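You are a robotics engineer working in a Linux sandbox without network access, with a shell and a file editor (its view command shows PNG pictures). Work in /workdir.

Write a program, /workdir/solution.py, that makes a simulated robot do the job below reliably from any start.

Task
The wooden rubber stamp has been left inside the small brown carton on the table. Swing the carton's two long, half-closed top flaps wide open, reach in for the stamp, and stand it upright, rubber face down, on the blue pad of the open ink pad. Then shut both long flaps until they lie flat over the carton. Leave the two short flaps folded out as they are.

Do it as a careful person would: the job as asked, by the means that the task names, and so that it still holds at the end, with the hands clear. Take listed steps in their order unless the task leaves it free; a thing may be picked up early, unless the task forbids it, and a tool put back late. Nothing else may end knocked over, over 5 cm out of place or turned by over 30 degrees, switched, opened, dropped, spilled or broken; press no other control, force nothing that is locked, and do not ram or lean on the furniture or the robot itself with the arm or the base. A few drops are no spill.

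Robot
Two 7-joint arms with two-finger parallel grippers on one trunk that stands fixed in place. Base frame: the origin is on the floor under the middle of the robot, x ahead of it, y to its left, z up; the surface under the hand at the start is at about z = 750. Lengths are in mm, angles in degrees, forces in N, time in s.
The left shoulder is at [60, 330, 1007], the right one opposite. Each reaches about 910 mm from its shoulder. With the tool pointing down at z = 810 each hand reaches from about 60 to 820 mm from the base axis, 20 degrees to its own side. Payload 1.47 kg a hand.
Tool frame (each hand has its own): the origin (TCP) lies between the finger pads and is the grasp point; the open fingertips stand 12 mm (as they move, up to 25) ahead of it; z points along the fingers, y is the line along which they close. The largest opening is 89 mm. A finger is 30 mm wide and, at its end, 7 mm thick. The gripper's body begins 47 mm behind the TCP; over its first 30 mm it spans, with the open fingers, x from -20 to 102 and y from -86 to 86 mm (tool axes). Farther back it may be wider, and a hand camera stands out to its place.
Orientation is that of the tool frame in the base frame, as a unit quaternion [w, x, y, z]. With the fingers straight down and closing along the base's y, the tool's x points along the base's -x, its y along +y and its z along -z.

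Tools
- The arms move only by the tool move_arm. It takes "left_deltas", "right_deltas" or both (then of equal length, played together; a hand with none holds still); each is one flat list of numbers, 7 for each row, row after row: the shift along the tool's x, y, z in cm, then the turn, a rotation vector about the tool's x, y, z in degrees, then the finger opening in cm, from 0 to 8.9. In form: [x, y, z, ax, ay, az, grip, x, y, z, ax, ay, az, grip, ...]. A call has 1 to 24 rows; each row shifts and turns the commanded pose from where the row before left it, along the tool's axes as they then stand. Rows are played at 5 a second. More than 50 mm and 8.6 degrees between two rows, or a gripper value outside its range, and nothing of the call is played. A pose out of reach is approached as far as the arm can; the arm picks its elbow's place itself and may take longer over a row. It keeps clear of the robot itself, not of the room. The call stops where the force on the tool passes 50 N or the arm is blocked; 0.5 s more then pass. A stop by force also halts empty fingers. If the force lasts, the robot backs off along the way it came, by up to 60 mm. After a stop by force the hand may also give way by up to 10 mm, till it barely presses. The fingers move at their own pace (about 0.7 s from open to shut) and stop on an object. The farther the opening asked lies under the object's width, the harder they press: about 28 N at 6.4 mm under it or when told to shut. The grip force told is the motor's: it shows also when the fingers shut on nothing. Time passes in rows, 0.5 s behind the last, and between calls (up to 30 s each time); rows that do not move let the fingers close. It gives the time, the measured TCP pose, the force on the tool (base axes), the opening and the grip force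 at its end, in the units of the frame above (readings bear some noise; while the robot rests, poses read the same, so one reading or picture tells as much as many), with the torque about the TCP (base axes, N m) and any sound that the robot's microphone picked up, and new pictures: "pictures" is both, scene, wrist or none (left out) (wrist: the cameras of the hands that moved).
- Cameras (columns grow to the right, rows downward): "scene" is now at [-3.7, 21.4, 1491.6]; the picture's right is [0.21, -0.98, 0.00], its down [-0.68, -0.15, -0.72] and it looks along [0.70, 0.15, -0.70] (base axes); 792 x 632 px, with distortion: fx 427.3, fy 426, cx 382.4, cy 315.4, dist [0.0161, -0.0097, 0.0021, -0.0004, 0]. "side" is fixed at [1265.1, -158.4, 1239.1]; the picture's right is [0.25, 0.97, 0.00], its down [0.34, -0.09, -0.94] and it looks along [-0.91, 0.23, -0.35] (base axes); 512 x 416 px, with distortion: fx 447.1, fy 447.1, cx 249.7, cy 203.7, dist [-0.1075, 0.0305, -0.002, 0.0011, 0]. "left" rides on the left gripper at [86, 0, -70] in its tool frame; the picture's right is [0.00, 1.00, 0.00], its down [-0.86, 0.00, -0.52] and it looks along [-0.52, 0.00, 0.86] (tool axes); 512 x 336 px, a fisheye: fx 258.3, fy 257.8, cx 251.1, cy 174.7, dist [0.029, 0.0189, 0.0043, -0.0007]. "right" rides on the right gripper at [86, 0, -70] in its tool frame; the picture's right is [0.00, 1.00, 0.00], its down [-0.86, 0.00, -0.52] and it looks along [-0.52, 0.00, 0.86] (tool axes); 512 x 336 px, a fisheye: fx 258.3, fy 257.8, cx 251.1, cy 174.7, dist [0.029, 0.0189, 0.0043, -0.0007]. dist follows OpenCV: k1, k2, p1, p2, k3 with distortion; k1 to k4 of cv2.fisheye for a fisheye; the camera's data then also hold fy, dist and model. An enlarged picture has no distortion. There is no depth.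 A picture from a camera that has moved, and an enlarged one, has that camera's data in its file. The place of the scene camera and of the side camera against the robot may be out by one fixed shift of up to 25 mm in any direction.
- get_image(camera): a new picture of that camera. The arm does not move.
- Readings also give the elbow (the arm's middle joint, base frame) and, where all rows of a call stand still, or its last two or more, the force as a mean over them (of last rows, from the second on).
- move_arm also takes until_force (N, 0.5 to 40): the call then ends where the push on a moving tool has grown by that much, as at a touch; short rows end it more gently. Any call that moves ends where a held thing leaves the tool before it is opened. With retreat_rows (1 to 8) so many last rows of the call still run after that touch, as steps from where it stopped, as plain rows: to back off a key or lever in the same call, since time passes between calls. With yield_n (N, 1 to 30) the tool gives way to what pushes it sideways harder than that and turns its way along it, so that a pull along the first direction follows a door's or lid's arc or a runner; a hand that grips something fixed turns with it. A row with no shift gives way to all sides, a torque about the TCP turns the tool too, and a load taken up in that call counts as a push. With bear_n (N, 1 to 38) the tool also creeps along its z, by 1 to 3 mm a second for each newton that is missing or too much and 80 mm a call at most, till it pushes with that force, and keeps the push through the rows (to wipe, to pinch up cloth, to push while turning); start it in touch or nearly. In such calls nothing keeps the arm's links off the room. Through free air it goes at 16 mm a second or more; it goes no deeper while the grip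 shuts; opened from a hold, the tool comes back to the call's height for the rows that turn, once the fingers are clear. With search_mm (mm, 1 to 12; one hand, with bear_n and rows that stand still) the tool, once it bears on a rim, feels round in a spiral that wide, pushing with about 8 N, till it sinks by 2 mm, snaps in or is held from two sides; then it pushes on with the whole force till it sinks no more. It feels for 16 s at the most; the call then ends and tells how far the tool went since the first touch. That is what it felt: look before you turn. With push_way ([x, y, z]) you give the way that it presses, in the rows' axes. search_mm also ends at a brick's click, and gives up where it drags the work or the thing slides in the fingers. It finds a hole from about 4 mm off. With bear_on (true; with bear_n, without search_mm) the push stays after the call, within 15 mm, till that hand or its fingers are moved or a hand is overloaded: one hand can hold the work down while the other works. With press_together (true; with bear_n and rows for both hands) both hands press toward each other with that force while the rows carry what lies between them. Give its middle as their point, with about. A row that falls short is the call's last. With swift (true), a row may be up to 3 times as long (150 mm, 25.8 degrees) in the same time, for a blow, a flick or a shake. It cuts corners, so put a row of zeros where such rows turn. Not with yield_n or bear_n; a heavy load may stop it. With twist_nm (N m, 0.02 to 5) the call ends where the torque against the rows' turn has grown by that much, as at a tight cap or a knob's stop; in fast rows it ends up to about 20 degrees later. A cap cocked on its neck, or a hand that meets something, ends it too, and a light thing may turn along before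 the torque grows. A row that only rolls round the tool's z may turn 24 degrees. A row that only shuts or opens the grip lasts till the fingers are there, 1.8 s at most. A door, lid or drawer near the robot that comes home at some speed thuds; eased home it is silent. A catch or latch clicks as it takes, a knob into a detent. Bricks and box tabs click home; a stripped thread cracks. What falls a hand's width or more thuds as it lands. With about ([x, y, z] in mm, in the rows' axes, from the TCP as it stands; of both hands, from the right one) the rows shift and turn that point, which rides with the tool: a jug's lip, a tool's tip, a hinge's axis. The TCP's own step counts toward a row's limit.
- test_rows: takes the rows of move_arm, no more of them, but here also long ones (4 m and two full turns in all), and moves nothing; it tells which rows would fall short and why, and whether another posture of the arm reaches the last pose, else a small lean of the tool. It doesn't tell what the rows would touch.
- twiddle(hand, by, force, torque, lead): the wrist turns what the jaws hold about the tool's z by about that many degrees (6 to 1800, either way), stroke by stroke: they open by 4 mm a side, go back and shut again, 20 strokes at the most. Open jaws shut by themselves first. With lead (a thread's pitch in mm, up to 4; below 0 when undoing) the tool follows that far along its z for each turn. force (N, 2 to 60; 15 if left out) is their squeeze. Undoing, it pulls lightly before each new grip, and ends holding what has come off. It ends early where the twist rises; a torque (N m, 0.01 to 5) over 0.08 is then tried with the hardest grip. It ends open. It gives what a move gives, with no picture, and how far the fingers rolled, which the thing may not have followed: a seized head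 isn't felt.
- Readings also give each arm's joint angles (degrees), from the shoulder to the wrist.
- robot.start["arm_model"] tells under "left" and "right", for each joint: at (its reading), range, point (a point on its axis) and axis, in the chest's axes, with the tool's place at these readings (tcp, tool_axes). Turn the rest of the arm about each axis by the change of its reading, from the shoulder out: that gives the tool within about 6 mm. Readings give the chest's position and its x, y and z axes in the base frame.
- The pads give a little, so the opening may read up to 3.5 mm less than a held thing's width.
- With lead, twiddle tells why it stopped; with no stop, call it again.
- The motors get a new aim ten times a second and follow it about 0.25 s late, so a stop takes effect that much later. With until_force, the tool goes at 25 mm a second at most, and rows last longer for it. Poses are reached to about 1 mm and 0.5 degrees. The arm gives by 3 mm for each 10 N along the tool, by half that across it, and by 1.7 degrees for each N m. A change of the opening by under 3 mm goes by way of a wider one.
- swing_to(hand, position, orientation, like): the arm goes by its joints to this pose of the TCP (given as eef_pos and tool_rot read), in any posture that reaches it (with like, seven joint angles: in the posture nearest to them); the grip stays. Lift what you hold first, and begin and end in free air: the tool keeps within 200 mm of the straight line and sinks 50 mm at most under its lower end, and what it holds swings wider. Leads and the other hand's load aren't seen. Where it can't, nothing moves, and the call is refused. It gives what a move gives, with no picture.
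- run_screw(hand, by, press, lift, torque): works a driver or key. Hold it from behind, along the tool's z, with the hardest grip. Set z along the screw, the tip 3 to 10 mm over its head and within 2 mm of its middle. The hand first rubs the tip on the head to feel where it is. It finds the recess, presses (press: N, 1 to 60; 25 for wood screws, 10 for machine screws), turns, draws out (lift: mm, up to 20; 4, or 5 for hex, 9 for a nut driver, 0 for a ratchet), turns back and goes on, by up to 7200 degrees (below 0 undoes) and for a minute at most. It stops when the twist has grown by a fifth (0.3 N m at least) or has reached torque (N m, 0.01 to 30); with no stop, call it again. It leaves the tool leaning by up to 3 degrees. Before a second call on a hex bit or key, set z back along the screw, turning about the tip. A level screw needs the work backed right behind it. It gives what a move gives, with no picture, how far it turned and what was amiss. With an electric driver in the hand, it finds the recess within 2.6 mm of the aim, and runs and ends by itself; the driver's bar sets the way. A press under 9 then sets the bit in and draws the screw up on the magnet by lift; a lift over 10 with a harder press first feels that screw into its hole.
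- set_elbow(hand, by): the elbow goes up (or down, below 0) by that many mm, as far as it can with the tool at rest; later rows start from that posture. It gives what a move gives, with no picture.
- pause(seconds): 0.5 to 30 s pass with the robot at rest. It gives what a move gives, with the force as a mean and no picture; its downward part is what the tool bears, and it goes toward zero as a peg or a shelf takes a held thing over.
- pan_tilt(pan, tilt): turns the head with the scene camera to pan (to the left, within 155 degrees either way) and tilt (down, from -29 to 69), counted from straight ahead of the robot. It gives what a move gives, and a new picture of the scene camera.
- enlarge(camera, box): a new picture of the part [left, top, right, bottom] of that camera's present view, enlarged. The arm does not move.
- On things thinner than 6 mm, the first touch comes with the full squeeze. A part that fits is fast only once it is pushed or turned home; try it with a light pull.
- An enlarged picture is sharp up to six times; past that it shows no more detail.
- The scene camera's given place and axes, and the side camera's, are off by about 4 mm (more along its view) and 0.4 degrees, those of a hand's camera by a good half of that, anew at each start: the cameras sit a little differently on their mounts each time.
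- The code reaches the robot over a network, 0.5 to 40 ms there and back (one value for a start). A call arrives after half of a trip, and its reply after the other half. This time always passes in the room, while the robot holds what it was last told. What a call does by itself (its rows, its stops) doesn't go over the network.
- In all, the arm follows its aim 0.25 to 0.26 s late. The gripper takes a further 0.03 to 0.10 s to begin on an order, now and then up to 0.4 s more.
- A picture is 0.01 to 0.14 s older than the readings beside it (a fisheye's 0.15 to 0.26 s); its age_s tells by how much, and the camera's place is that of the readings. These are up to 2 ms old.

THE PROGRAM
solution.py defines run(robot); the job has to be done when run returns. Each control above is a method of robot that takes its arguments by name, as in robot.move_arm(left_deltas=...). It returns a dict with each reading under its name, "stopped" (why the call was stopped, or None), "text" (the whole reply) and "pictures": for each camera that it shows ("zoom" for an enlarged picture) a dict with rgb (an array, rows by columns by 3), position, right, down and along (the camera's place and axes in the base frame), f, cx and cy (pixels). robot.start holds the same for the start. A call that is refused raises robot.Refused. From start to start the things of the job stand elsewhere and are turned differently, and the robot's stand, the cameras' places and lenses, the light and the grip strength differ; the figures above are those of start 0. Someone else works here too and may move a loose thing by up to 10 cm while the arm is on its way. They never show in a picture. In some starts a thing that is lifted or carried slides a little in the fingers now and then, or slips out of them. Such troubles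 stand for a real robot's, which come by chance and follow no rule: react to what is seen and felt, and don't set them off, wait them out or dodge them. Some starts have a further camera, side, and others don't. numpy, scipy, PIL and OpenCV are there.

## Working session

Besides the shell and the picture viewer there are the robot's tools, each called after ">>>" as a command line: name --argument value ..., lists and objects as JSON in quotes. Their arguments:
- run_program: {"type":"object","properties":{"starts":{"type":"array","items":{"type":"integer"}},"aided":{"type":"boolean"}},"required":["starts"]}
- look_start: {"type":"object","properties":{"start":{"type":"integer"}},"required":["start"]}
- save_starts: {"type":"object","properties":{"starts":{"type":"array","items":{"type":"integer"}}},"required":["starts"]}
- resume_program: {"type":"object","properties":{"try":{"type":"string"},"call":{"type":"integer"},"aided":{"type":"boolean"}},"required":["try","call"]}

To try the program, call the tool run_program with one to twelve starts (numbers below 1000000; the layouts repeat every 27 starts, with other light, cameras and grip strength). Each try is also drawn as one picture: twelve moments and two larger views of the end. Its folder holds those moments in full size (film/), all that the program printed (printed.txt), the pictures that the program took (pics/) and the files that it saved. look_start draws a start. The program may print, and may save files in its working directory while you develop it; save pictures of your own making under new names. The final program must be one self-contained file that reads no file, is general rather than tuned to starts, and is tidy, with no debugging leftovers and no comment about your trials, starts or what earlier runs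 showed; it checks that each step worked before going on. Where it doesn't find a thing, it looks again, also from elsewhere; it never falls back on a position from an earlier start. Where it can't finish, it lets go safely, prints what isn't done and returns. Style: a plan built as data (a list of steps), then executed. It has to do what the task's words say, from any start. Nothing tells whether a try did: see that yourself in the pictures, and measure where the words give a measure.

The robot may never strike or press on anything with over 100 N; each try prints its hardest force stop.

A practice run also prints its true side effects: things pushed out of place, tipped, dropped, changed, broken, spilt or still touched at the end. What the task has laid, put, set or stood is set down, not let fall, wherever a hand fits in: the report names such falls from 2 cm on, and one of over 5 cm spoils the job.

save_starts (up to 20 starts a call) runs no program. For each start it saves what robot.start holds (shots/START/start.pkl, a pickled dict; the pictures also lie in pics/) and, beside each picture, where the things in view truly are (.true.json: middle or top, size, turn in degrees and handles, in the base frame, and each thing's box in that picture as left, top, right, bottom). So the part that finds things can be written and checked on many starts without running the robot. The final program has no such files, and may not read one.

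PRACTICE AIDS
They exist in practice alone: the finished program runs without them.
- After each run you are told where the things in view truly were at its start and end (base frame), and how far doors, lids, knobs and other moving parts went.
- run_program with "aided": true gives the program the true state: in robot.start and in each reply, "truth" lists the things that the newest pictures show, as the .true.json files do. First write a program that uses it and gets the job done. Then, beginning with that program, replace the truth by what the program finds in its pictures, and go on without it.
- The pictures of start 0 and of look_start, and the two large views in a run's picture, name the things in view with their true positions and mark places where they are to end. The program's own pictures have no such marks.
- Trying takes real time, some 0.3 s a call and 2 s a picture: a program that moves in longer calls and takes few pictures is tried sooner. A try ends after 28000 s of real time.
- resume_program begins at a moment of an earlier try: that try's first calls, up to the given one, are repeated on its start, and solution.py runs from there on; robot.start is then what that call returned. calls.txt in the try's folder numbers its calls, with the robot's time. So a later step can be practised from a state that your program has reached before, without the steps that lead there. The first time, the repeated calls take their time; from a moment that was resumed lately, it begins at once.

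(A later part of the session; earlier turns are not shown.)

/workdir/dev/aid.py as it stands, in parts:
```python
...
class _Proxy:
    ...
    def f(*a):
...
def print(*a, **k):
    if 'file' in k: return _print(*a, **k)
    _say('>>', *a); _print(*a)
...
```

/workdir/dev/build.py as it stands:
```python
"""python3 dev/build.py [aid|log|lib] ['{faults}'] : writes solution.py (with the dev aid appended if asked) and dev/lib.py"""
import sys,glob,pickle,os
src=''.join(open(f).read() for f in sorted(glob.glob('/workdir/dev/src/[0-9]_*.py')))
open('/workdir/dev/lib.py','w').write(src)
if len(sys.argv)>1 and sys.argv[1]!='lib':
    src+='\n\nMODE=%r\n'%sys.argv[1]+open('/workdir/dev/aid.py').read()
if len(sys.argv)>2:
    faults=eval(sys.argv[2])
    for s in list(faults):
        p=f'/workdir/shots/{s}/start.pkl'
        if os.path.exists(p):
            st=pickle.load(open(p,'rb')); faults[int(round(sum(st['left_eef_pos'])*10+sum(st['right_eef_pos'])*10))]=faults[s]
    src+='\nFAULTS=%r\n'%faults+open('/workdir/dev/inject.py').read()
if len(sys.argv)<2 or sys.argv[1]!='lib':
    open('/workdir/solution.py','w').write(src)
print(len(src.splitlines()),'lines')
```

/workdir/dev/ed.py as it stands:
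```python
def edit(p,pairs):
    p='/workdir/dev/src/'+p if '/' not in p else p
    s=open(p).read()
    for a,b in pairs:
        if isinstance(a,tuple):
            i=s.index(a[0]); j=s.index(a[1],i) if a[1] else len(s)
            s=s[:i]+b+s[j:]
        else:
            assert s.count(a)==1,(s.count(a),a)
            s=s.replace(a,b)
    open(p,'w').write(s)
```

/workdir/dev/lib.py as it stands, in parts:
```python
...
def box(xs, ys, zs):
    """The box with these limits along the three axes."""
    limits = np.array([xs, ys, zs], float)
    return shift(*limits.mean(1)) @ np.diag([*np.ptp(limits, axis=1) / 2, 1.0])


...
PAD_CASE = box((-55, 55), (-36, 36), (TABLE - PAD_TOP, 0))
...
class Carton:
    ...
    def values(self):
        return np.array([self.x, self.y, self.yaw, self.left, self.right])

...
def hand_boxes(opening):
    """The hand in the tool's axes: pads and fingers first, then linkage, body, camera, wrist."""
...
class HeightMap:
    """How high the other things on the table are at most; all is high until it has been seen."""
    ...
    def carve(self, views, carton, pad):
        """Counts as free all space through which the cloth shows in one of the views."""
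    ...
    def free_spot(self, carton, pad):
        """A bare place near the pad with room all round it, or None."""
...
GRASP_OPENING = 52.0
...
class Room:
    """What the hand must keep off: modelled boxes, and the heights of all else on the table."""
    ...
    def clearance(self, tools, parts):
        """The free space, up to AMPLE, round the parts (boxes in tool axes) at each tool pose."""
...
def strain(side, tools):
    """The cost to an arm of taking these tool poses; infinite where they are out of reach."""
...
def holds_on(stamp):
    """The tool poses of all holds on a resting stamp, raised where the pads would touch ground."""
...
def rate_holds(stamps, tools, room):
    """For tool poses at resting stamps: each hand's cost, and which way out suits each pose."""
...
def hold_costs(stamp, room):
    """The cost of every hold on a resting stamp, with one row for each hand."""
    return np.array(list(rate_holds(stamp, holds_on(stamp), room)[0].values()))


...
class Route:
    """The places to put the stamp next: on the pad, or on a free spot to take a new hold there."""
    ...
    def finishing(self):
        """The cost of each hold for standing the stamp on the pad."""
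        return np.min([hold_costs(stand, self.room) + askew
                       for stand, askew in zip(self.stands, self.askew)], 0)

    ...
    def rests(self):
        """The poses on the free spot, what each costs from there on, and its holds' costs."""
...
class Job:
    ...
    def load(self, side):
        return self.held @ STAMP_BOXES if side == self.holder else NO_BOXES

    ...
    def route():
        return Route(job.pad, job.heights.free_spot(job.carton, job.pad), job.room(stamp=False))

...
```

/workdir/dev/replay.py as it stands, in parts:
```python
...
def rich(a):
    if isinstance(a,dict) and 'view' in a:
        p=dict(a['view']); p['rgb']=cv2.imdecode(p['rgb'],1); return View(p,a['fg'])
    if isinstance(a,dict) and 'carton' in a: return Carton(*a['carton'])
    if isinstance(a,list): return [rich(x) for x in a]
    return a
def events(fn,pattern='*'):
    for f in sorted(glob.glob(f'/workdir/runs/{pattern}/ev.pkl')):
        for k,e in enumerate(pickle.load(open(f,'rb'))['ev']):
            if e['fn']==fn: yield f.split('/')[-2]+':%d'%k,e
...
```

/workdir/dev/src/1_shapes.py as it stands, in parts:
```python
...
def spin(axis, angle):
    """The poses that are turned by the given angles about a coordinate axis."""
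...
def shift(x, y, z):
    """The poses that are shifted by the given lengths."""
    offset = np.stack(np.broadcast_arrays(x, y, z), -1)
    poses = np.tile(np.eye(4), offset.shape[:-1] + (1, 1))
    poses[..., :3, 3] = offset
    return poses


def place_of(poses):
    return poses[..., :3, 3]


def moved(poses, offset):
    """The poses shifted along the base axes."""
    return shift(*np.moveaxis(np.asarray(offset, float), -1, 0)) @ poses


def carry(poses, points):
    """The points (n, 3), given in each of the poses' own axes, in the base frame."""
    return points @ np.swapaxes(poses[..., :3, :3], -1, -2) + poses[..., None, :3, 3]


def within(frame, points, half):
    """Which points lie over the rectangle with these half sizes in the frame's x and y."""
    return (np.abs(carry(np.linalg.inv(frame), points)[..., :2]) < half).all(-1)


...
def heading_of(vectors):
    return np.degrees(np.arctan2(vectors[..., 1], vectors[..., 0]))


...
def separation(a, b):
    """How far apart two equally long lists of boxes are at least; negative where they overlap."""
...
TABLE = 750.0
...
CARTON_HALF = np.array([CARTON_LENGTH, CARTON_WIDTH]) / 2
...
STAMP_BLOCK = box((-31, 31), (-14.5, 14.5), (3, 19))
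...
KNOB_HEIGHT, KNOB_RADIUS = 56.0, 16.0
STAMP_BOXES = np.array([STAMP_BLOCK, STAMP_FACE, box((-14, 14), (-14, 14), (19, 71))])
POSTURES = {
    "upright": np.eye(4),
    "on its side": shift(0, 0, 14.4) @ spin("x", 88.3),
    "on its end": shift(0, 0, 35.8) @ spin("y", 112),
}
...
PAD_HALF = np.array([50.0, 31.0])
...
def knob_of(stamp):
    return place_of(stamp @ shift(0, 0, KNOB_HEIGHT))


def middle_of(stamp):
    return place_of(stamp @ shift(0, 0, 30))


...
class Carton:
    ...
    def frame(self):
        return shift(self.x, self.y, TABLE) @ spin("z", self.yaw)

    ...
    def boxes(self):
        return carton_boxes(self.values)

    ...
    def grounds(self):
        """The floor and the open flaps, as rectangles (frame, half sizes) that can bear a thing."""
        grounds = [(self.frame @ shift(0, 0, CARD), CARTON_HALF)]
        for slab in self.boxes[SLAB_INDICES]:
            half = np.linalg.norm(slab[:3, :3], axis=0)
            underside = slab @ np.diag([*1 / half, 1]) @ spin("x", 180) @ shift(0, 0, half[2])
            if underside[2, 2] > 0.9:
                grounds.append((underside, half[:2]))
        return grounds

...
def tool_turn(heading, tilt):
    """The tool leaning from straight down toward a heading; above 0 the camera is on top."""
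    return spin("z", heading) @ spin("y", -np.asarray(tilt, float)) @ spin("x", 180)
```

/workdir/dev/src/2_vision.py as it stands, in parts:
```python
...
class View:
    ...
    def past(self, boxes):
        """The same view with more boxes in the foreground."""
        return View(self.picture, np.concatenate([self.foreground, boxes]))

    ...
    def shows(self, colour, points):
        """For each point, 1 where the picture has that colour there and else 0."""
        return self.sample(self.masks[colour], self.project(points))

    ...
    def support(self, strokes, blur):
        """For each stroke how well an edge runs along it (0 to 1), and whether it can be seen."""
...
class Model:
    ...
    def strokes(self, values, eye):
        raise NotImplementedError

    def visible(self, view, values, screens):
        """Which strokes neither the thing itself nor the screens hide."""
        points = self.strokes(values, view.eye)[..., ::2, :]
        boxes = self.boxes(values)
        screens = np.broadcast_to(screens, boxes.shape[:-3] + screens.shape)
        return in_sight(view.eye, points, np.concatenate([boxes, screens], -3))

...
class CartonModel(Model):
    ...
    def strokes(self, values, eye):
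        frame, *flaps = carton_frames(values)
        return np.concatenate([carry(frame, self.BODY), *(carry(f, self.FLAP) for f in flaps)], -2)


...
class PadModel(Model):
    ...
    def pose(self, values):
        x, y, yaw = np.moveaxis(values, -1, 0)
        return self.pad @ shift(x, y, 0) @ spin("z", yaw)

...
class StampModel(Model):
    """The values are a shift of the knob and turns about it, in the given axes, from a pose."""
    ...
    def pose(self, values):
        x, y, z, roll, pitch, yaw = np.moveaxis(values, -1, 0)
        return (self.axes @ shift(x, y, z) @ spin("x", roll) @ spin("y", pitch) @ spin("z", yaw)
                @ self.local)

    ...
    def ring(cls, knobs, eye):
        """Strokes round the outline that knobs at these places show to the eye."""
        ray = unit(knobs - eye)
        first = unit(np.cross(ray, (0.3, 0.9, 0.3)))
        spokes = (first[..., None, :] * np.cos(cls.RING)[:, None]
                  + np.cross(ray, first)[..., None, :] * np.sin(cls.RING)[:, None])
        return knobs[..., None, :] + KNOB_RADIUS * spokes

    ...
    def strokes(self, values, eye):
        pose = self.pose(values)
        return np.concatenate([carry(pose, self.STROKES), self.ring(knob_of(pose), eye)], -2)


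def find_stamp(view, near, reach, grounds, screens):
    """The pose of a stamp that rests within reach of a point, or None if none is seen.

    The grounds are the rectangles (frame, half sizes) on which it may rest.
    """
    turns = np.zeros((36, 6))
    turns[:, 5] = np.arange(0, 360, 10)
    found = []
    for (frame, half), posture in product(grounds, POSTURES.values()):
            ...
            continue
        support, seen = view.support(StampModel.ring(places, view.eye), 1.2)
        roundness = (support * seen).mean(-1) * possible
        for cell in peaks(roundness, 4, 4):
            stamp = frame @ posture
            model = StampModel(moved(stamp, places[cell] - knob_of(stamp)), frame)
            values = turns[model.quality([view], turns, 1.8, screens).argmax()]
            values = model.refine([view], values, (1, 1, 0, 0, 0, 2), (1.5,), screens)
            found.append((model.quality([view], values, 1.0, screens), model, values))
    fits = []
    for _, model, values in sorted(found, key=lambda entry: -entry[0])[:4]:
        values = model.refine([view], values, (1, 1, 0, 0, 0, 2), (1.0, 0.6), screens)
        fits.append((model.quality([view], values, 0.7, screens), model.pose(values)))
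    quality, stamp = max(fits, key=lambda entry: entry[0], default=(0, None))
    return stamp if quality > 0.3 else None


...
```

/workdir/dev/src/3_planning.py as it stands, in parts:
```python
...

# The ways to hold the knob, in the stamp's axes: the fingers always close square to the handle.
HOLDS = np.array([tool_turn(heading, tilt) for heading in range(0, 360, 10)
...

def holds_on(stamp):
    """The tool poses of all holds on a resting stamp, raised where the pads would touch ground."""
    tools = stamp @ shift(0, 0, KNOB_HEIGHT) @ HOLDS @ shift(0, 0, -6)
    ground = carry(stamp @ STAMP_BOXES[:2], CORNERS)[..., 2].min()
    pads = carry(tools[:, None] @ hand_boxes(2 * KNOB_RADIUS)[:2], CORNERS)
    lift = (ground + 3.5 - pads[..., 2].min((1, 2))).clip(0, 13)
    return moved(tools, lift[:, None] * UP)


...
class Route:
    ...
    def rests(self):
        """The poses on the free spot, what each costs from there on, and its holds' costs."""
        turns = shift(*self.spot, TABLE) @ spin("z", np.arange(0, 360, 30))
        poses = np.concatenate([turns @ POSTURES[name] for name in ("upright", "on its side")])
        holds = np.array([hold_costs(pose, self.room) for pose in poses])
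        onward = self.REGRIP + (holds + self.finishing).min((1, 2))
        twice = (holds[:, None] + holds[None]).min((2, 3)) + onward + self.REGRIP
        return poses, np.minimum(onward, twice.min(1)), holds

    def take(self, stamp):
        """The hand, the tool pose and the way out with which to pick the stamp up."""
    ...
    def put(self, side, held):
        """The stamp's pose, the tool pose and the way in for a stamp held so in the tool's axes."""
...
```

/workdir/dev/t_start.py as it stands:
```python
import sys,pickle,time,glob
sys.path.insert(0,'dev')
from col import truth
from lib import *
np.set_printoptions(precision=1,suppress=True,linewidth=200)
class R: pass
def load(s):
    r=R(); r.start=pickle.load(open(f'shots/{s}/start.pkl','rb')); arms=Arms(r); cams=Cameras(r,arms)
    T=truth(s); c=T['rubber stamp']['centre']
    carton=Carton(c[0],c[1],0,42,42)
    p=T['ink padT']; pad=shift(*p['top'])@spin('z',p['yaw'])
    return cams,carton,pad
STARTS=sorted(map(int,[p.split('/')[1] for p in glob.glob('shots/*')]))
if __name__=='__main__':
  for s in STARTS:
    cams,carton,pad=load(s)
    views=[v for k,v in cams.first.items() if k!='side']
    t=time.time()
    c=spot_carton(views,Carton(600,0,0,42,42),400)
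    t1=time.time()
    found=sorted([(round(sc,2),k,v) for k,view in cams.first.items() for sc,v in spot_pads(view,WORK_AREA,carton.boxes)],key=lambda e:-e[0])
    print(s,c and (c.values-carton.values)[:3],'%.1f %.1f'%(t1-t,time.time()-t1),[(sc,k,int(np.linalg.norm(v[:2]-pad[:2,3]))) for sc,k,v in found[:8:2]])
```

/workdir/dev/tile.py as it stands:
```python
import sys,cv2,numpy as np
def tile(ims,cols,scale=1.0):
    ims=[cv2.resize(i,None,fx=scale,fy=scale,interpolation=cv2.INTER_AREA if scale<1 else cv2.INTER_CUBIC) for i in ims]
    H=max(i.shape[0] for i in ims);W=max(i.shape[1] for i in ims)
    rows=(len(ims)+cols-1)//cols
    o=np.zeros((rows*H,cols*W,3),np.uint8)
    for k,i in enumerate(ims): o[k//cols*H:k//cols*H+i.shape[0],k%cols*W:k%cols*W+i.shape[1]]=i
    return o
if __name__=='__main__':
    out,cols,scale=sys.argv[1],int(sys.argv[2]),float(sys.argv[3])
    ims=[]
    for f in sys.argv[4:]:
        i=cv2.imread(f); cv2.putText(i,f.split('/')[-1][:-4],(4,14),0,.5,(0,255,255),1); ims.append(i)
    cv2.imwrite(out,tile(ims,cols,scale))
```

View /workdir/dev/t.png

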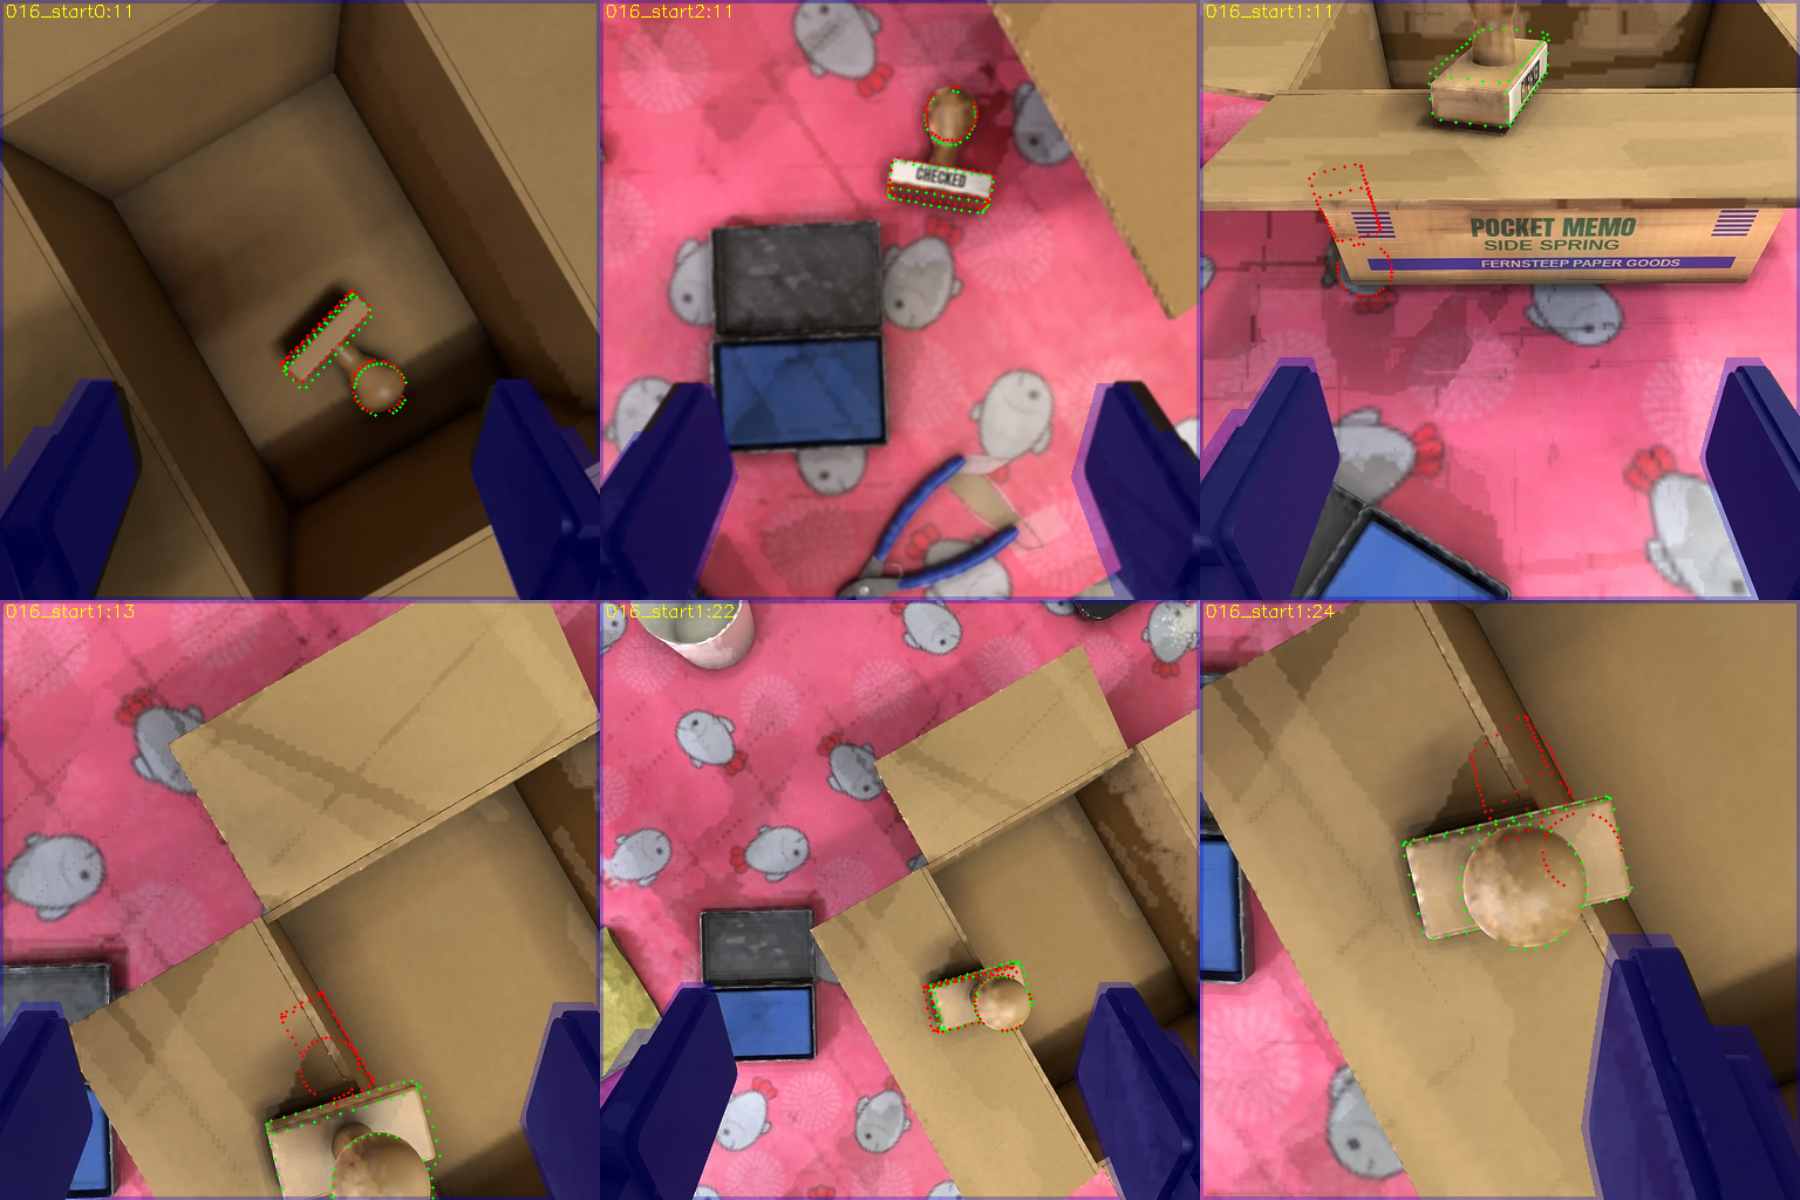

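```bash
cd /workdir/dev; cat t_plan.py | head -60; cat > t_lie2.py <<'E'
from replay import *
def setup(run,k):
    d=pickle.load(open(f'/workdir/runs/{run}/ev.pkl','rb')); ev=d['ev']
    h=HeightMap(); h.tops=d['tops']; h.bare=d['bare']
    carton=[rich(e['result']) for e in ev[:k] if e['fn']=='fit_carton' and e['result']][-1]
    pad=[e['result'] for e in ev[:k] if e['fn']=='fit_pad' and e['result'] is not None][-1]
    room=Room(np.concatenate([carton.boxes,[pad@PAD_CASE]]),h)
    return ev[k],carton,pad,room,h
if __name__=='__main__':
  for run in ('016_start0','016_start2'):
    e,carton,pad,room,h=setup(run,11); st=e['result']
    r=Route(pad,h.free_spot(carton,pad),room); print(run,carton,r.spot)
    tools=holds_on(st); tilt=np.degrees(np.arccos(-tools[:,2,2]))
    cl=room.clearance(tools,hand_boxes(GRASP_OPENING))
    costs,ways=rate_holds(st,tools,room); pk=np.array(list(costs.values()))
    H=np.array([(a,b) for a in range(0,360,10) for b in (-75, -60, -45, -30, -15, 0, 15, 30, 40, 50, 60, 70)])
    for k in np.argsort(-np.where(tilt<75,cl,-99))[:8]: print(H[k],tilt[k].round(),cl[k].round(1),pk[:,k],r.finishing[:,k],strain(1,tools[k]),strain(-1,tools[k]))
    print('finite picks',np.isfinite(pk).sum(1), 'onward',r.rests[1])
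E
python3 t_lie2.py
```

```text
from t_start import *
def desc(t):
    a=t[:3,2]; return 'h%d t%d%s'%(heading_of(t[:3,0]+a),np.degrees(np.arccos(-a[2])),'' if t[2,0]>=0 else 'b')
for s in list(map(int,sys.argv[1:])) or range(27):
    cams,carton,pad=load(s)
    views=[v for k,v in cams.first.items() if k!='side' or s==8]
    hm=HeightMap(); hm.carve(views,carton,pad)
    t=time.time(); out=[]
    def room(c,flap=None,extra=NO_BOXES):
        b=c.boxes
        if flap: b=b[:-2]
        return Room(np.concatenate([b,[pad@PAD_CASE],extra]),hm)
    try:
        for flap in ((RIGHT,LEFT) if s%2 else (LEFT,RIGHT)):
            p=plan_push(carton,flap,168,room(carton,flap),HANDS); out.append('%s %s %.1f'%(HANDS[p.side][0],desc(p.hover),p.cost)); carton=carton.with_angle(flap,168)
        t1=time.time()
        stamp=carton.frame@shift(0,0,4)@spin('z',-90)
        route=Route(pad,hm.free_spot(carton,pad),room(carton))
        for k in range(3):
            side,tool,way=route.take(stamp)
            held=np.linalg.inv(tool)@stamp
            stamp,tool2,way2=route.put(side,held)
            out.append('[%s %s c%.0f-> %s c%.0f %s ask%.0f]'%(HANDS[side][0],desc(tool),route.room.clearance(tool[None],hand_boxes(52))[0],desc(tool2),route.room.clearance(tool2[None],hand_boxes(52))[0],'back' if abs(way2[0,2,3]-tool2[2,3]-45)>1 else '',wrap(heading_of(stamp[:3,0])-heading_of(pad[:3,0]),180)))
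            if stamp[2,3]>760 and stamp[2,2]>.9: break
        t2=time.time()
        for flap in (LEFT,RIGHT):
            p=plan_push(carton,flap,72,room(carton,flap,stamp@STAMP_BOXES),[flap]); out.append('%s %s %.1f'%(HANDS[p.side][0],desc(p.hover),p.cost))
        carton=replace(carton,left=70,right=70)
        for flap in (LEFT,RIGHT):
            p=plan_push(carton,flap,0,room(carton,flap,stamp@STAMP_BOXES),HANDS); out.append('%s %s %.1f'%(HANDS[p.side][0],desc(p.hover),p.cost)); carton=carton.with_angle(flap,0)
        out.append('%.1f %.1f %.1f'%(t1-t,t2-t1,time.time()-t2))
    except Snag as e: out.append(str(e))
    print(s,'|'.join(out),flush=True)
016_start0 Carton(x=np.float64(650.7200000000003), y=np.float64(-92.0), yaw=np.float64(-0.3199999999999998), left=np.float64(167.0), right=np.float64(170.0)) [570. 280.]
[ 70 -45] 47.0 -0.1 [inf inf] [3.9 inf] 1.0358187113260464 0.0017039782424228412
[110 -45] 47.0 -0.1 [inf inf] [ 3. inf] 0.9033814385027998 0.07272993125159669
[270  70] 18.0 -0.6 [inf inf] [3.9 inf] 2.6081043384408646 5.158946045170442
[ 60 -75] 32.0 -0.8 [inf inf] [inf inf] inf 0.07744101613394686
[120 -75] 32.0 -0.8 [inf inf] [inf inf] 0.3314283976314519 0.2624124549232306
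[ 90 -15] 73.0 -1.0 [inf inf] [2.1 inf] 1.1376998441622057 0.03676112462548796
[110 -75] 24.0 -1.1 [inf inf] [inf inf] 0.4410065958120312 0.15523096558225682
[ 70 -75] 24.0 -1.1 [inf inf] [inf inf] inf 0.023533724782567118
finite picks [0 0] onward [ 9.   9.1  9.5 10.   9.6  9.2  9.   9.1  9.5 10.   9.6  9.2 17.2 16.4 17.1  inf  inf  inf  inf 30.8 30.2 16.3 15.4 16. ]
016_start2 Carton(x=np.float64(601.6800000000001), y=np.float64(-90.96000000000002), yaw=np.float64(0.12800000000000017), left=np.float64(165.0), right=np.float64(165.0)) [580. 380.]
[ 70 -75] 24.0 -1.1 [inf inf] [inf inf] 8.48501765877772 inf
[110 -75] 24.0 -1.1 [inf inf] [inf inf] 4.906768616172295 1.8299957357079026
[250  70] 27.0 -2.0 [inf inf] [inf inf] inf inf
[290  70] 27.0 -2.0 [inf inf] [inf 5.9] 1.6188738739823274 0.1857060786243446
[ 70 -15] 74.0 -3.1 [inf inf] [1.1 inf] inf inf
[110 -15] 74.0 -3.1 [inf inf] [ 1.  10.9] inf inf
[ 80 -15] 74.0 -3.3 [inf inf] [1.1 inf] inf inf
[100 -15] 74.0 -3.3 [inf inf] [ 1.  11.9] inf inf
finite picks [0 0] onward [10.1  9.7  9.4  9.4  9.6  9.9 10.1  9.7  9.4  9.4  9.6  9.9 17.  16.9 34.8 36.7 27.1 19.2 16.7 31.8  inf  inf 30.9 15.7]
```

```bash
cd /workdir/dev; cat t_start.py; python3 - <<'E'
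from ed import edit
edit('1_shapes.py',[('"on its side": shift(0, 0, 14.4) @ spin("x", 88.3),','"on its side": shift(0, 0, 15) @ spin("x", 89),')])
edit('3_planning.py',[(('# The ways to hold the knob','def holds_on'),'''def knob_holds():
    """The ways to hold the knob, in the stamp's axes; the fingers close square to the handle."""
    tilts = (*range(-130, -60, 10), *range(-60, 30, 15), *range(30, 131, 10))
    turns = np.array([tool_turn(*stance) for stance in product(range(0, 360, 10), tilts)])
    holds = shift(0, 0, KNOB_HEIGHT) @ turns @ shift(0, 0, -6)
    parts = (holds[:, None] @ hand_boxes(2 * KNOB_RADIUS)).reshape(-1, 4, 4)
    off_block = separation(parts, np.broadcast_to(STAMP_BLOCK, parts.shape))
    return holds[off_block.reshape(len(holds), -1).min(1) > 1]


HOLDS = knob_holds()


'''),('tools = stamp @ shift(0, 0, KNOB_HEIGHT) @ HOLDS @ shift(0, 0, -6)','tools = stamp @ HOLDS'),
('''        poses = np.concatenate([turns @ POSTURES[name] for name in ("upright", "on its side")])
''','''        poses = np.concatenate([turns @ posture for posture in POSTURES.values()])
''')])
E
python3 build.py lib; cat > t_feas.py <<'E'
from t_start import *
rng=np.random.default_rng(1)
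def desc(t):
    a=t[:3,2]; return 'h%d t%d%s'%(heading_of(t[:3,0]+a),np.degrees(np.arccos(-a[2])),'' if t[2,0]>=0 else 'b')
def chain_(route,stamp):
    out=[]
    for k in range(4):
        side,tool,way=route.take(stamp)
        stamp,tool2,way2=route.put(side,np.linalg.inv(tool)@stamp)
        if stamp[2,3]>760 and stamp[2,2]>.9 and within(route.stands[0],place_of(stamp)[None],PAD_HALF).all(): return k+1
    return 9
def overlaps(stamp,boxes,m=0):
    a=np.repeat(stamp@STAMP_BOXES,len(boxes),0); b=np.tile(boxes,(3,1,1)); return separation(a,b).min()<m
print(len(HOLDS))
mode=sys.argv[1]
for s in list(map(int,sys.argv[2:])):
    cams,carton,pad=load(s)
    views=[v for k,v in cams.first.items() if k!='side']
    hm=HeightMap(); hm.carve(views,carton,pad); carton=replace(carton,left=167,right=167)
    room=Room(np.concatenate([carton.boxes,[pad@PAD_CASE]]),hm)
    t=time.time(); route=Route(pad,hm.free_spot(carton,pad),room); route.finishing; t1=time.time(); route.rests
    print(s,'pad',pad[:2,3],'spot',route.spot,'t %.1f %.1f'%(t1-t,time.time()-t1),'onward',route.rests[1].round(),flush=True)
    for name,post in POSTURES.items():
        res=[];bad=[]
        while len(res)<25:
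            if mode=='in': p=carton.frame@shift(rng.normal(0,30),rng.normal(0,22),4)
            elif mode=='any': p=carton.frame@shift(rng.uniform(-100,100),rng.uniform(-70,70),4)
            else:
                u=rng.uniform(0,1); c=np.array([carton.x,carton.y])*(1-u)+u*pad[:2,3]+rng.normal(0,35,2); p=shift(*c,TABLE)
                if within(carton.frame,place_of(p)[None],CARTON_HALF).all(): continue
            st=p@spin('z',rng.uniform(0,360))@post; st=moved(st,(place_of(p)-middle_of(st))*(1,1,0))
            if overlaps(st,np.concatenate([carton.boxes[1:],[pad@PAD_CASE]])): continue
            try: res.append(chain_(route,st))
            except Snag as e: res.append(0); l=np.linalg.inv(carton.frame)@st; bad.append('(%d %d h%d)'%(*knob_of(l)[:2],heading_of(l[:3,2])))
        print('  ',name,np.bincount(res,minlength=5)[:10],' '.join(bad[:12]),flush=True)
E
cd /workdir; (timeout 500 python3 dev/t_feas.py in 0 1 > /tmp/a.txt &  timeout 500 python3 dev/t_feas.py out 0 2 > /tmp/b.txt; wait); cat /tmp/a.txt /tmp/b.txt
```

```text
import sys,pickle,time,glob
sys.path.insert(0,'dev')
from col import truth
from lib import *
np.set_printoptions(precision=1,suppress=True,linewidth=200)
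class R: pass
def load(s):
    r=R(); r.start=pickle.load(open(f'shots/{s}/start.pkl','rb')); arms=Arms(r); cams=Cameras(r,arms)
    T=truth(s); c=T['rubber stamp']['centre']
    carton=Carton(c[0],c[1],0,42,42)
    p=T['ink padT']; pad=shift(*p['top'])@spin('z',p['yaw'])
    return cams,carton,pad
STARTS=sorted(map(int,[p.split('/')[1] for p in glob.glob('shots/*')]))
if __name__=='__main__':
  for s in STARTS:
    cams,carton,pad=load(s)
    views=[v for k,v in cams.first.items() if k!='side']
    t=time.time()
    c=spot_carton(views,Carton(600,0,0,42,42),400)
    t1=time.time()
    found=sorted([(round(sc,2),k,v) for k,view in cams.first.items() for sc,v in spot_pads(view,WORK_AREA,carton.boxes)],key=lambda e:-e[0])
    print(s,c and (c.values-carton.values)[:3],'%.1f %.1f'%(t1-t,time.time()-t1),[(sc,k,int(np.linalg.norm(v[:2]-pad[:2,3]))) for sc,k,v in found[:8:2]])
1560 lines
774
0 pad [663. 356.] spot [580. 250.] t 1.9 4.5 onward [ 9.  9. 10. 10. 10.  9.  9.  9. 10. 10. 10.  9. 31. 31. 27. 27. 34. 16. 34. 30. 29. 16. 15. 26. 36. 39. 35. 40. 33. 33. 19. 18. 34. 35. 36. 36.]
   upright [ 1 23  1  0  0] (-81 -41 h0)
   on its side [18  0  7  0  0] (-5 -2 h-119) (-66 11 h147) (29 39 h52) (9 17 h61) (-31 30 h65) (61 0 h-19) (-19 39 h2) (-46 1 h-175) (43 19 h45) (-14 35 h74) (-5 37 h171) (-54 31 h42)
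   on its end [14  0  9  2  0] (-41 41 h106) (-72 -22 h-110) (-8 -31 h-129) (28 -41 h-10) (63 13 h6) (-50 -34 h-133) (12 24 h171) (-21 -44 h-157) (10 9 h90) (-61 35 h-165) (-27 -4 h-139) (-18 -33 h-117)
1 pad [680. 250.] spot [550. 330.] t 1.9 5.3 onward [10.  9.  9.  9.  9. 10. 10.  9.  9.  9.  9. 10. 16. 15. 15. 29. 15. 14. 30. 32. 32. 18. 18. 17. inf inf inf inf inf inf 35. 29. inf inf inf inf]
   upright [ 0 25  0  0  0] 
   on its side [ 9  0 16  0  0] (1 7 h-66) (49 -26 h-73) (-5 -17 h6) (-41 21 h178) (44 -24 h97) (25 -29 h-27) (26 18 h-16) (39 -27 h158) (31 -54 h-109)
   on its end [20  0  0  5  0] (-23 25 h171) (26 -38 h-66) (17 21 h103) (-20 -56 h-127) (12 4 h78) (-60 1 h144) (71 -14 h61) (48 21 h33) (-45 -29 h-114) (25 -4 h-105) (25 26 h93) (14 15 h56)
774
0 pad [663. 356.] spot [580. 250.] t 1.9 5.3 onward [ 9.  9. 10. 10. 10.  9.  9.  9. 10. 10. 10.  9. 31. 31. 27. 27. 34. 16. 34. 30. 29. 16. 15. 26. 36. 39. 35. 40. 33. 33. 19. 18. 34. 35. 36. 36.]
   upright [ 2 23  0  0  0] (19 120 h0) (3 107 h0)
   on its side [ 7 11  7  0  0] (17 177 h47) (8 140 h-100) (-12 143 h-14) (4 118 h-139) (34 199 h48) (-1 198 h23) (27 162 h32)
   on its end [ 9 11  5  0  0] (17 155 h-149) (76 167 h16) (58 345 h-69) (41 392 h70) (-100 120 h172) (-17 157 h179) (37 200 h44) (-10 147 h140) (-37 211 h-157)
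2 pad [511. 247.] spot [590. 360.] t 2.6 5.3 onward [10. 10.  9.  9. 10. 10. 10. 10.  9.  9. 10. 10. 17. 18. 32. 32. 27. 25. 32. 33. 33. 32. 16. 18. 37. 37. 36. 35. 35. 34. 34. 18. 33. 20. 21. 37.]
   upright [ 1 24  0  0  0] (-31 123 h0)
   on its side [11  8  6  0  0] (-67 115 h-160) (-42 113 h-61) (-2 179 h-33) (-96 110 h-104) (-44 282 h-147) (-42 109 h-159) (25 141 h-43) (-64 108 h-84) (7 188 h-11) (-57 246 h-140) (-43 165 h111)
   on its end [16  6  3  0  0] (-12 127 h166) (-32 137 h-61) (-113 193 h-89) (-6 141 h-17) (-103 207 h-152) (-89 143 h-156) (-75 240 h175) (-74 165 h-16) (-36 177 h-106) (-47 167 h14) (-44 177 h-41) (-92 198 h-65)
```

```bash
cd /workdir; cat > dev/t_feas2.py <<'E'
from t_start import *
import lib
rng=np.random.default_rng(1)
NECK=box((-7,7),(-7,7),(19,42))
def make(skews,heads=range(0,360,10),opening=32,off=7):
    tilts = (*range(-130, -60, 10), *range(-60, 30, 15), *range(30, 131, 10))
    out=[]
    for sk in skews:
        turns=np.array([spin('z',h)@spin('x',sk)@tool_turn(0,t) for h,t in product(heads,tilts)])
        back=turns[:,2,0]*off*(sk!=0)
        holds=shift(0,0,KNOB_HEIGHT)@turns@shift(back,0,-6)
        parts=(holds[:,None]@hand_boxes(opening)).reshape(-1,4,4)
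        ok=np.ones(len(holds),bool)
        for b,m in ((STAMP_BLOCK,1),(NECK,0)): ok&=separation(parts,np.broadcast_to(b,parts.shape)).reshape(len(holds),-1).min(1)>m
        out.append(holds[ok])
    return np.concatenate(out)
def overlaps(stamp,boxes,m=0):
    a=np.repeat(stamp@STAMP_BOXES,len(boxes),0); b=np.tile(boxes,(3,1,1)); return separation(a,b).min()<m
mode=sys.argv[1]; s=int(sys.argv[2])
cams,carton,pad=load(s)
views=[v for k,v in cams.first.items() if k!='side']
hm=HeightMap(); hm.carve(views,carton,pad); carton=replace(carton,left=167,right=167)
room=Room(np.concatenate([carton.boxes,[pad@PAD_CASE]]),hm)
sets={}
for name,post in list(POSTURES.items())[1:]:
    sets[name]=[]
    while len(sets[name])<40:
        if mode=='in': p=carton.frame@shift(rng.normal(0,30),rng.normal(0,22),4)
        else:
            u=rng.uniform(0,1); c=np.array([carton.x,carton.y])*(1-u)+u*pad[:2,3]+rng.normal(0,35,2); p=shift(*c,TABLE)
            if within(carton.frame,place_of(p)[None],CARTON_HALF+(40,60)).all(): continue
        st=p@spin('z',rng.uniform(0,360))@post; st=moved(st,(place_of(p)-middle_of(st))*(1,1,0))
        if overlaps(st,np.concatenate([carton.boxes[1:],[pad@PAD_CASE]])): continue
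        sets[name].append(st)
for skews,op in (((0,),52),((0,),44),((0,-15,15),44),((0,-15,15,-30,30),44)):
    lib.HOLDS=make(skews); lib.GRASP_OPENING=op
    t=time.time()
    print(skews,op,len(lib.HOLDS),{n:sum(np.isfinite(hold_costs(st,room)).any() for st in v) for n,v in sets.items()},'%.2f'%((time.time()-t)/80),flush=True)
E
(timeout 550 python3 dev/t_feas2.py in 0 > /tmp/a.txt &  timeout 550 python3 dev/t_feas2.py out 2 > /tmp/b.txt; wait); cat /tmp/a.txt /tmp/b.txt
```

```text
(0,) 52 774 {'on its side': np.int64(23), 'on its end': np.int64(14)} 0.08
(0,) 44 774 {'on its side': np.int64(25), 'on its end': np.int64(14)} 0.09
(0, -15, 15) 44 2334 {'on its side': np.int64(36), 'on its end': np.int64(21)} 0.13
(0, -15, 15, -30, 30) 44 2606 {'on its side': np.int64(36), 'on its end': np.int64(23)} 0.15
(0,) 52 774 {'on its side': np.int64(22), 'on its end': np.int64(21)} 0.08
(0,) 44 774 {'on its side': np.int64(22), 'on its end': np.int64(21)} 0.09
(0, -15, 15) 44 2334 {'on its side': np.int64(25), 'on its end': np.int64(23)} 0.15
(0, -15, 15, -30, 30) 44 2606 {'on its side': np.int64(25), 'on its end': np.int64(24)} 0.17
```

```bash
cd /workdir/dev; python3 - <<'E'
from ed import edit
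edit('2_vision.py',[('''    quality, stamp = max(fits, key=lambda entry: entry[0], default=(0, None))
    return stamp if quality > 0.3 else None
''','''    quality, stamp = max(fits, key=lambda entry: entry[0], default=(0, None))
    return stamp if quality > 0.3 else None
''')])
E
cat > t_neg.py <<'E'
from replay import *
import inspect
src=inspect.getsource(lib.find_stamp).replace('return stamp if quality > 0.3 else None','return quality,stamp'); exec(src,lib.__dict__)
def parts(v,st,screens):
    m=StampModel(st); z=np.zeros(6); s,seen=v.support(m.strokes(z,v.eye),0.7); seen=seen*m.visible(v,z,screens); n=36
    return (s*seen)[:-n].sum()/(seen[:-n].sum()+3),(s*seen)[-n:].sum()/(seen[-n:].sum()+3),seen[:-n].sum(),seen[-n:].sum()
k0=int(sys.argv[1]); last=None
for i,(tag,e) in enumerate(events('find_stamp','01[236]*')):
    if i%2!=k0 or e['truth'] is None: continue
    if tag.startswith('016_start') and int(tag.split(':')[1])>26: continue
    a=rich(e['args']); v=a[0]; t=e['truth']
    q,st=lib.find_stamp(*a)
    line='%-22s r%3d '%(tag,a[2])
    if st is not None: line+='q%.2f err%4.0f b%.2f r%.2f n%d,%d'%(q,np.linalg.norm(knob_of(st)-knob_of(t)),*parts(v,st,a[4]))
    vv=v.past(t@STAMP_BOXES@np.diag([1.3,1.4,1.3,1]))
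    q,st=lib.find_stamp(vv,a[1],125,*a[3:])
    if st is not None: line+='  | neg q%.2f b%.2f r%.2f n%d,%d'%(q,*parts(vv,st,a[4]))
    print(line,flush=True)
E
python3 build.py lib; (timeout 560 python3 t_neg.py 0 > /tmp/a.txt &  timeout 560 python3 t_neg.py 1 > /tmp/b.txt; wait); cat /tmp/a.txt /tmp/b.txt > /tmp/c.txt; wc -l /tmp/c.txt; echo lowest true; sort -k4,4 -t' ' /tmp/c.txt | awk '{print}' | python3 -c "
import sys,re
L=[l.rstrip() for l in sys.stdin]
def g(l,p): 
    m=re.search(p,l); return float(m.group(1)) if m else 0
for l in sorted(L,key=lambda l:g(l,r' q([\d.]+) err'))[:22]: print(l)
print('highest neg')
for l in sorted(L,key=lambda l:-g(l,r'neg q([\d.]+)'))[:14]: print(l)
"
```

```text
1560 lines
110 /tmp/c.txt
lowest true
016_start5:10          r 20 q0.35 err  55 b0.42 r0.22 n45,28  | neg q0.47 b0.63 r0.21 n23,15
016_start1:18          r100 q0.40 err  81 b0.52 r0.26 n26,25  | neg q0.40 b0.52 r0.27 n26,25
016_start1:11          r100 q0.46 err 193 b0.21 r0.55 n6,16  | neg q0.46 b0.21 r0.56 n6,16
016_start0:9           r 20 q0.48 err   1 b0.52 r0.40 n46,26  | neg q0.42 b0.47 r0.36 n5,11
016_start1:22          r100 q0.48 err   1 b0.46 r0.49 n50,22  | neg q0.32 b0.41 r0.27 n3,14
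013_start305:9         r 20 q0.49 err   2 b0.47 r0.50 n46,26  | neg q0.35 b0.00 r0.40 n0,9
013_start204:9         r 20 q0.51 err   2 b0.48 r0.54 n46,26  | neg q0.38 b0.00 r0.45 n0,7
016_start0:12          r100 q0.52 err   2 b0.48 r0.56 n52,31  | neg q0.43 b0.00 r0.50 n0,10
016_start0:18          r100 q0.52 err   2 b0.51 r0.52 n52,31  | neg q0.44 b0.00 r0.51 n0,9
016_start5:13          r 20 q0.52 err   5 b0.56 r0.43 n51,22  | neg q0.37 b0.42 r0.32 n14,20
016_start0:11          r100 q0.53 err   2 b0.53 r0.50 n52,28  | neg q0.37 b0.00 r0.41 n0,13
016_start0:15          r100 q0.53 err   2 b0.52 r0.53 n52,31  | neg q0.47 b0.72 r0.22 n16,20
016_start0:16          r100 q0.53 err   2 b0.51 r0.54 n52,31  | neg q0.45 b0.00 r0.53 n0,8
016_start0:20          r100 q0.53 err   2 b0.52 r0.54 n52,31  | neg q0.45 b0.00 r0.53 n0,9
016_start0:21          r100 q0.53 err   2 b0.52 r0.54 n52,31  | neg q0.44 b0.00 r0.53 n0,6
013_start440:9         r 20 q0.54 err   2 b0.51 r0.57 n46,27  | neg q0.35 b0.00 r0.40 n0,10
016_start0:13          r100 q0.54 err   2 b0.53 r0.54 n52,31  | neg q0.44 b0.00 r0.53 n0,7
016_start0:14          r100 q0.54 err   2 b0.51 r0.57 n52,31  | neg q0.43 b0.00 r0.51 n0,9
016_start0:19          r100 q0.54 err   2 b0.52 r0.56 n52,31  | neg q0.47 b0.00 r0.55 n0,8
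016_start0:22          r100 q0.54 err   2 b0.53 r0.54 n52,31  | neg q0.41 b0.00 r0.49 n0,7
016_start0:23          r100 q0.54 err   2 b0.53 r0.53 n52,31  | neg q0.46 b0.00 r0.53 n0,10
016_start0:24          r100 q0.54 err   2 b0.53 r0.54 n52,31  | neg q0.43 b0.00 r0.52 n0,7
highest neg
016_start1:13          r100 q0.64 err 132 b0.72 r0.40 n18,7  | neg q0.65 b0.72 r0.43 n18,7
016_start1:21          r 20 q0.59 err 193 b0.78 r0.15 n15,6  | neg q0.60 b0.78 r0.16 n15,6
016_start1:24          r 20 q0.63 err 170 b0.69 r0.38 n32,8  | neg q0.55 b0.66 r0.22 n31,10
012_start73421:9       r125 q0.69 err   4 b0.68 r0.68 n28,32  | neg q0.48 b0.66 r0.32 n7,11
012_start31337:8       r125 q0.59 err   0 b0.58 r0.59 n28,32  | neg q0.47 b0.58 r0.13 n36,12
013_start143:8         r 20 q0.68 err   3 b0.70 r0.64 n46,30  | neg q0.47 b0.47 r0.44 n14,15
016_start0:15          r100 q0.53 err   2 b0.52 r0.53 n52,31  | neg q0.47 b0.72 r0.22 n16,20
016_start0:19          r100 q0.54 err   2 b0.52 r0.56 n52,31  | neg q0.47 b0.00 r0.55 n0,8
016_start5:10          r 20 q0.35 err  55 b0.42 r0.22 n45,28  | neg q0.47 b0.63 r0.21 n23,15
016_start0:17          r100 q0.55 err   2 b0.53 r0.57 n52,31  | neg q0.46 b0.00 r0.53 n0,9
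016_start0:23          r100 q0.54 err   2 b0.53 r0.53 n52,31  | neg q0.46 b0.00 r0.53 n0,10
016_start1:11          r100 q0.46 err 193 b0.21 r0.55 n6,16  | neg q0.46 b0.21 r0.56 n6,16
016_start1:25          r100 q0.54 err   0 b0.49 r0.60 n53,27  | neg q0.46 b0.51 r0.34 n54,28
016_start1:7           r125 q0.61 err   1 b0.62 r0.59 n34,32  | neg q0.46 b0.58 r0.13 n30,10
```

```bash
cd /workdir/dev; python3 - <<'E'
from ed import edit
edit('1_shapes.py',[('grounds.append((underside, half[:2]))','grounds.append((underside, half[:2] + KNOB_RADIUS))')])
edit('2_vision.py',[('''        return np.concatenate([carry(pose, self.STROKES), self.ring(knob_of(pose), eye)], -2)
''','''        return np.concatenate([carry(pose, self.STROKES), self.ring(knob_of(pose), eye)], -2)

    def likeness(self, view, values, blur, screens):
        """How fully the fainter of the two outlines, the block's and the knob's, shows."""
        support, seen = view.support(self.strokes(values, view.eye), blur)
        seen = seen * self.visible(view, values, screens)
        parts = np.split(np.array([support * seen, seen]), [len(self.STROKES) // 2], 1)
        return min(supported.sum() / (shown.sum() + 15) for supported, shown in parts)
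'''),
('found.append((model.quality([view], values, 1.0, screens), model, values))','found.append((model.likeness(view, values, 1.0, screens), model, values))'),
('''        fits.append((model.quality([view], values, 0.7, screens), model.pose(values)))
    quality, stamp = max(fits, key=lambda entry: entry[0], default=(0, None))
    return stamp if quality > 0.3 else None
''','''        fits.append((model.likeness(view, values, 0.7, screens), model.pose(values)))
    likeness, stamp = max(fits, key=lambda entry: entry[0], default=(0, None))
    return stamp if likeness > 0.26 else None
''')])
edit('t_neg.py' if False else '/workdir/dev/t_neg.py',[("replace('return stamp if quality > 0.3 else None','return quality,stamp')","replace('return stamp if likeness > 0.26 else None','return likeness,stamp')"),
("v=a[0]; t=e['truth']","v=a[0]; t=e['truth']; a[3]=[(f,h+16*(f[2,3]>800)) for f,h in a[3]]"),("'01[236]*'","'01[1236]*'")])
E
cat > rep.py <<'E'
import sys,re
L=[l.rstrip() for f in ('/tmp/a.txt','/tmp/b.txt') for l in open(f)]
def g(l,p): 
    m=re.search(p,l); return float(m.group(1)) if m else 0
for l in sorted(L,key=lambda l:g(l,r' q([\d.]+) err'))[:18]: print(l)
print('highest neg')
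for l in sorted(L,key=lambda l:-g(l,r'neg q([\d.]+)'))[:8]: print(l)
print('big err'); 
for l in L:
    if g(l,r'err +(\d+)')>4: print(l)
E
python3 build.py lib; (timeout 560 python3 t_neg.py 0 > /tmp/a.txt &  timeout 560 python3 t_neg.py 1 > /tmp/b.txt; wait); python3 rep.py
```

```text
1567 lines
016_start1:21          r 20 q0.15 err  90 b0.29 r0.23 n45,19  | neg q0.20 b0.37 r0.28 n53,27
016_start5:10          r 20 q0.16 err  55 b0.42 r0.22 n45,28  | neg q0.21 b0.46 r0.44 n34,8
016_start1:11          r100 q0.21 err  64 b0.28 r0.36 n35,21  | neg q0.18 b0.59 r0.27 n15,23
016_start1:18          r100 q0.24 err 110 b0.41 r0.37 n50,20  | neg q0.24 b0.42 r0.37 n50,20
016_start4:14          r 20 q0.25 err   3 b0.64 r0.34 n52,27  | neg q0.08 b0.18 r0.18 n39,7
016_start1:13          r100 q0.26 err  14 b0.32 r0.44 n53,21  | neg q0.21 b0.27 r0.31 n45,29
016_start1:16          r100 q0.27 err  46 b0.32 r0.36 n60,32  | neg q0.21 b0.29 r0.32 n31,28
016_start1:24          r 20 q0.27 err   2 b0.55 r0.37 n54,31  | neg q0.19 b0.57 r0.40 n16,8
016_start0:9           r 20 q0.28 err   1 b0.52 r0.40 n46,26  | neg q0.19 b0.47 r0.36 n5,11
016_start1:22          r100 q0.28 err   1 b0.34 r0.54 n50,25  | neg q0.19 b0.23 r0.27 n60,31
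016_start5:13          r 20 q0.29 err   5 b0.56 r0.43 n51,22  | neg q0.21 b0.42 r0.32 n14,20
016_start4:11          r100 q0.31 err   3 b0.61 r0.44 n60,26  | neg q0.04 b0.27 r0.06 n54,16
013_start305:9         r 20 q0.35 err   2 b0.47 r0.50 n46,26  | neg q0.10 b0.39 r0.17 n4,13
016_start0:8           r 20 q0.35 err   1 b0.61 r0.48 n46,30  | neg q0.16 b0.37 r0.23 n10,25
016_start5:11          r100 q0.35 err   3 b0.57 r0.48 n46,28  | neg q0.17 b0.23 r0.25 n53,21
016_start5:12          r 20 q0.36 err   3 b0.57 r0.50 n54,28  | neg q0.18 b0.51 r0.25 n4,30
011_start9:9           r 20 q0.36 err   0 b0.50 r0.51 n46,26  | neg q0.16 b0.47 r0.28 n7,12
016_start0:11          r100 q0.36 err   2 b0.53 r0.50 n52,28  | neg q0.22 b0.30 r0.31 n45,26
highest neg
013_start250007:8      r125 q0.45 err   1 b0.59 r0.65 n34,32  | neg q0.33 b0.44 r0.54 n58,16
012_start73421:9       r125 q0.49 err   4 b0.68 r0.68 n28,32  | neg q0.29 b0.34 r0.55 n55,15
013_start612345:7      r125 q0.42 err   3 b0.63 r0.57 n34,32  | neg q0.27 b0.41 r0.45 n60,15
016_start2:7           r125 q0.40 err   3 b0.61 r0.53 n28,32  | neg q0.26 b0.31 r0.43 n60,15
013_start143:8         r 20 q0.47 err   3 b0.70 r0.64 n46,30  | neg q0.26 b0.47 r0.44 n14,15
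016_start1:25          r100 q0.41 err   0 b0.50 r0.60 n54,27  | neg q0.26 b0.44 r0.36 n42,30
016_start0:7           r125 q0.37 err   1 b0.52 r0.54 n28,32  | neg q0.25 b0.38 r0.35 n53,26
016_start0:13          r100 q0.40 err   2 b0.53 r0.54 n52,31  | neg q0.25 b0.42 r0.34 n41,28
big err
016_start1:11          r100 q0.21 err  64 b0.28 r0.36 n35,21  | neg q0.18 b0.59 r0.27 n15,23
016_start1:16          r100 q0.27 err  46 b0.32 r0.36 n60,32  | neg q0.21 b0.29 r0.32 n31,28
016_start1:21          r 20 q0.15 err  90 b0.29 r0.23 n45,19  | neg q0.20 b0.37 r0.28 n53,27
016_start5:10          r 20 q0.16 err  55 b0.42 r0.22 n45,28  | neg q0.21 b0.46 r0.44 n34,8
016_start1:13          r100 q0.26 err  14 b0.32 r0.44 n53,21  | neg q0.21 b0.27 r0.31 n45,29
016_start1:18          r100 q0.24 err 110 b0.41 r0.37 n50,20  | neg q0.24 b0.42 r0.37 n50,20
016_start5:13          r 20 q0.29 err   5 b0.56 r0.43 n51,22  | neg q0.21 b0.42 r0.32 n14,20
```

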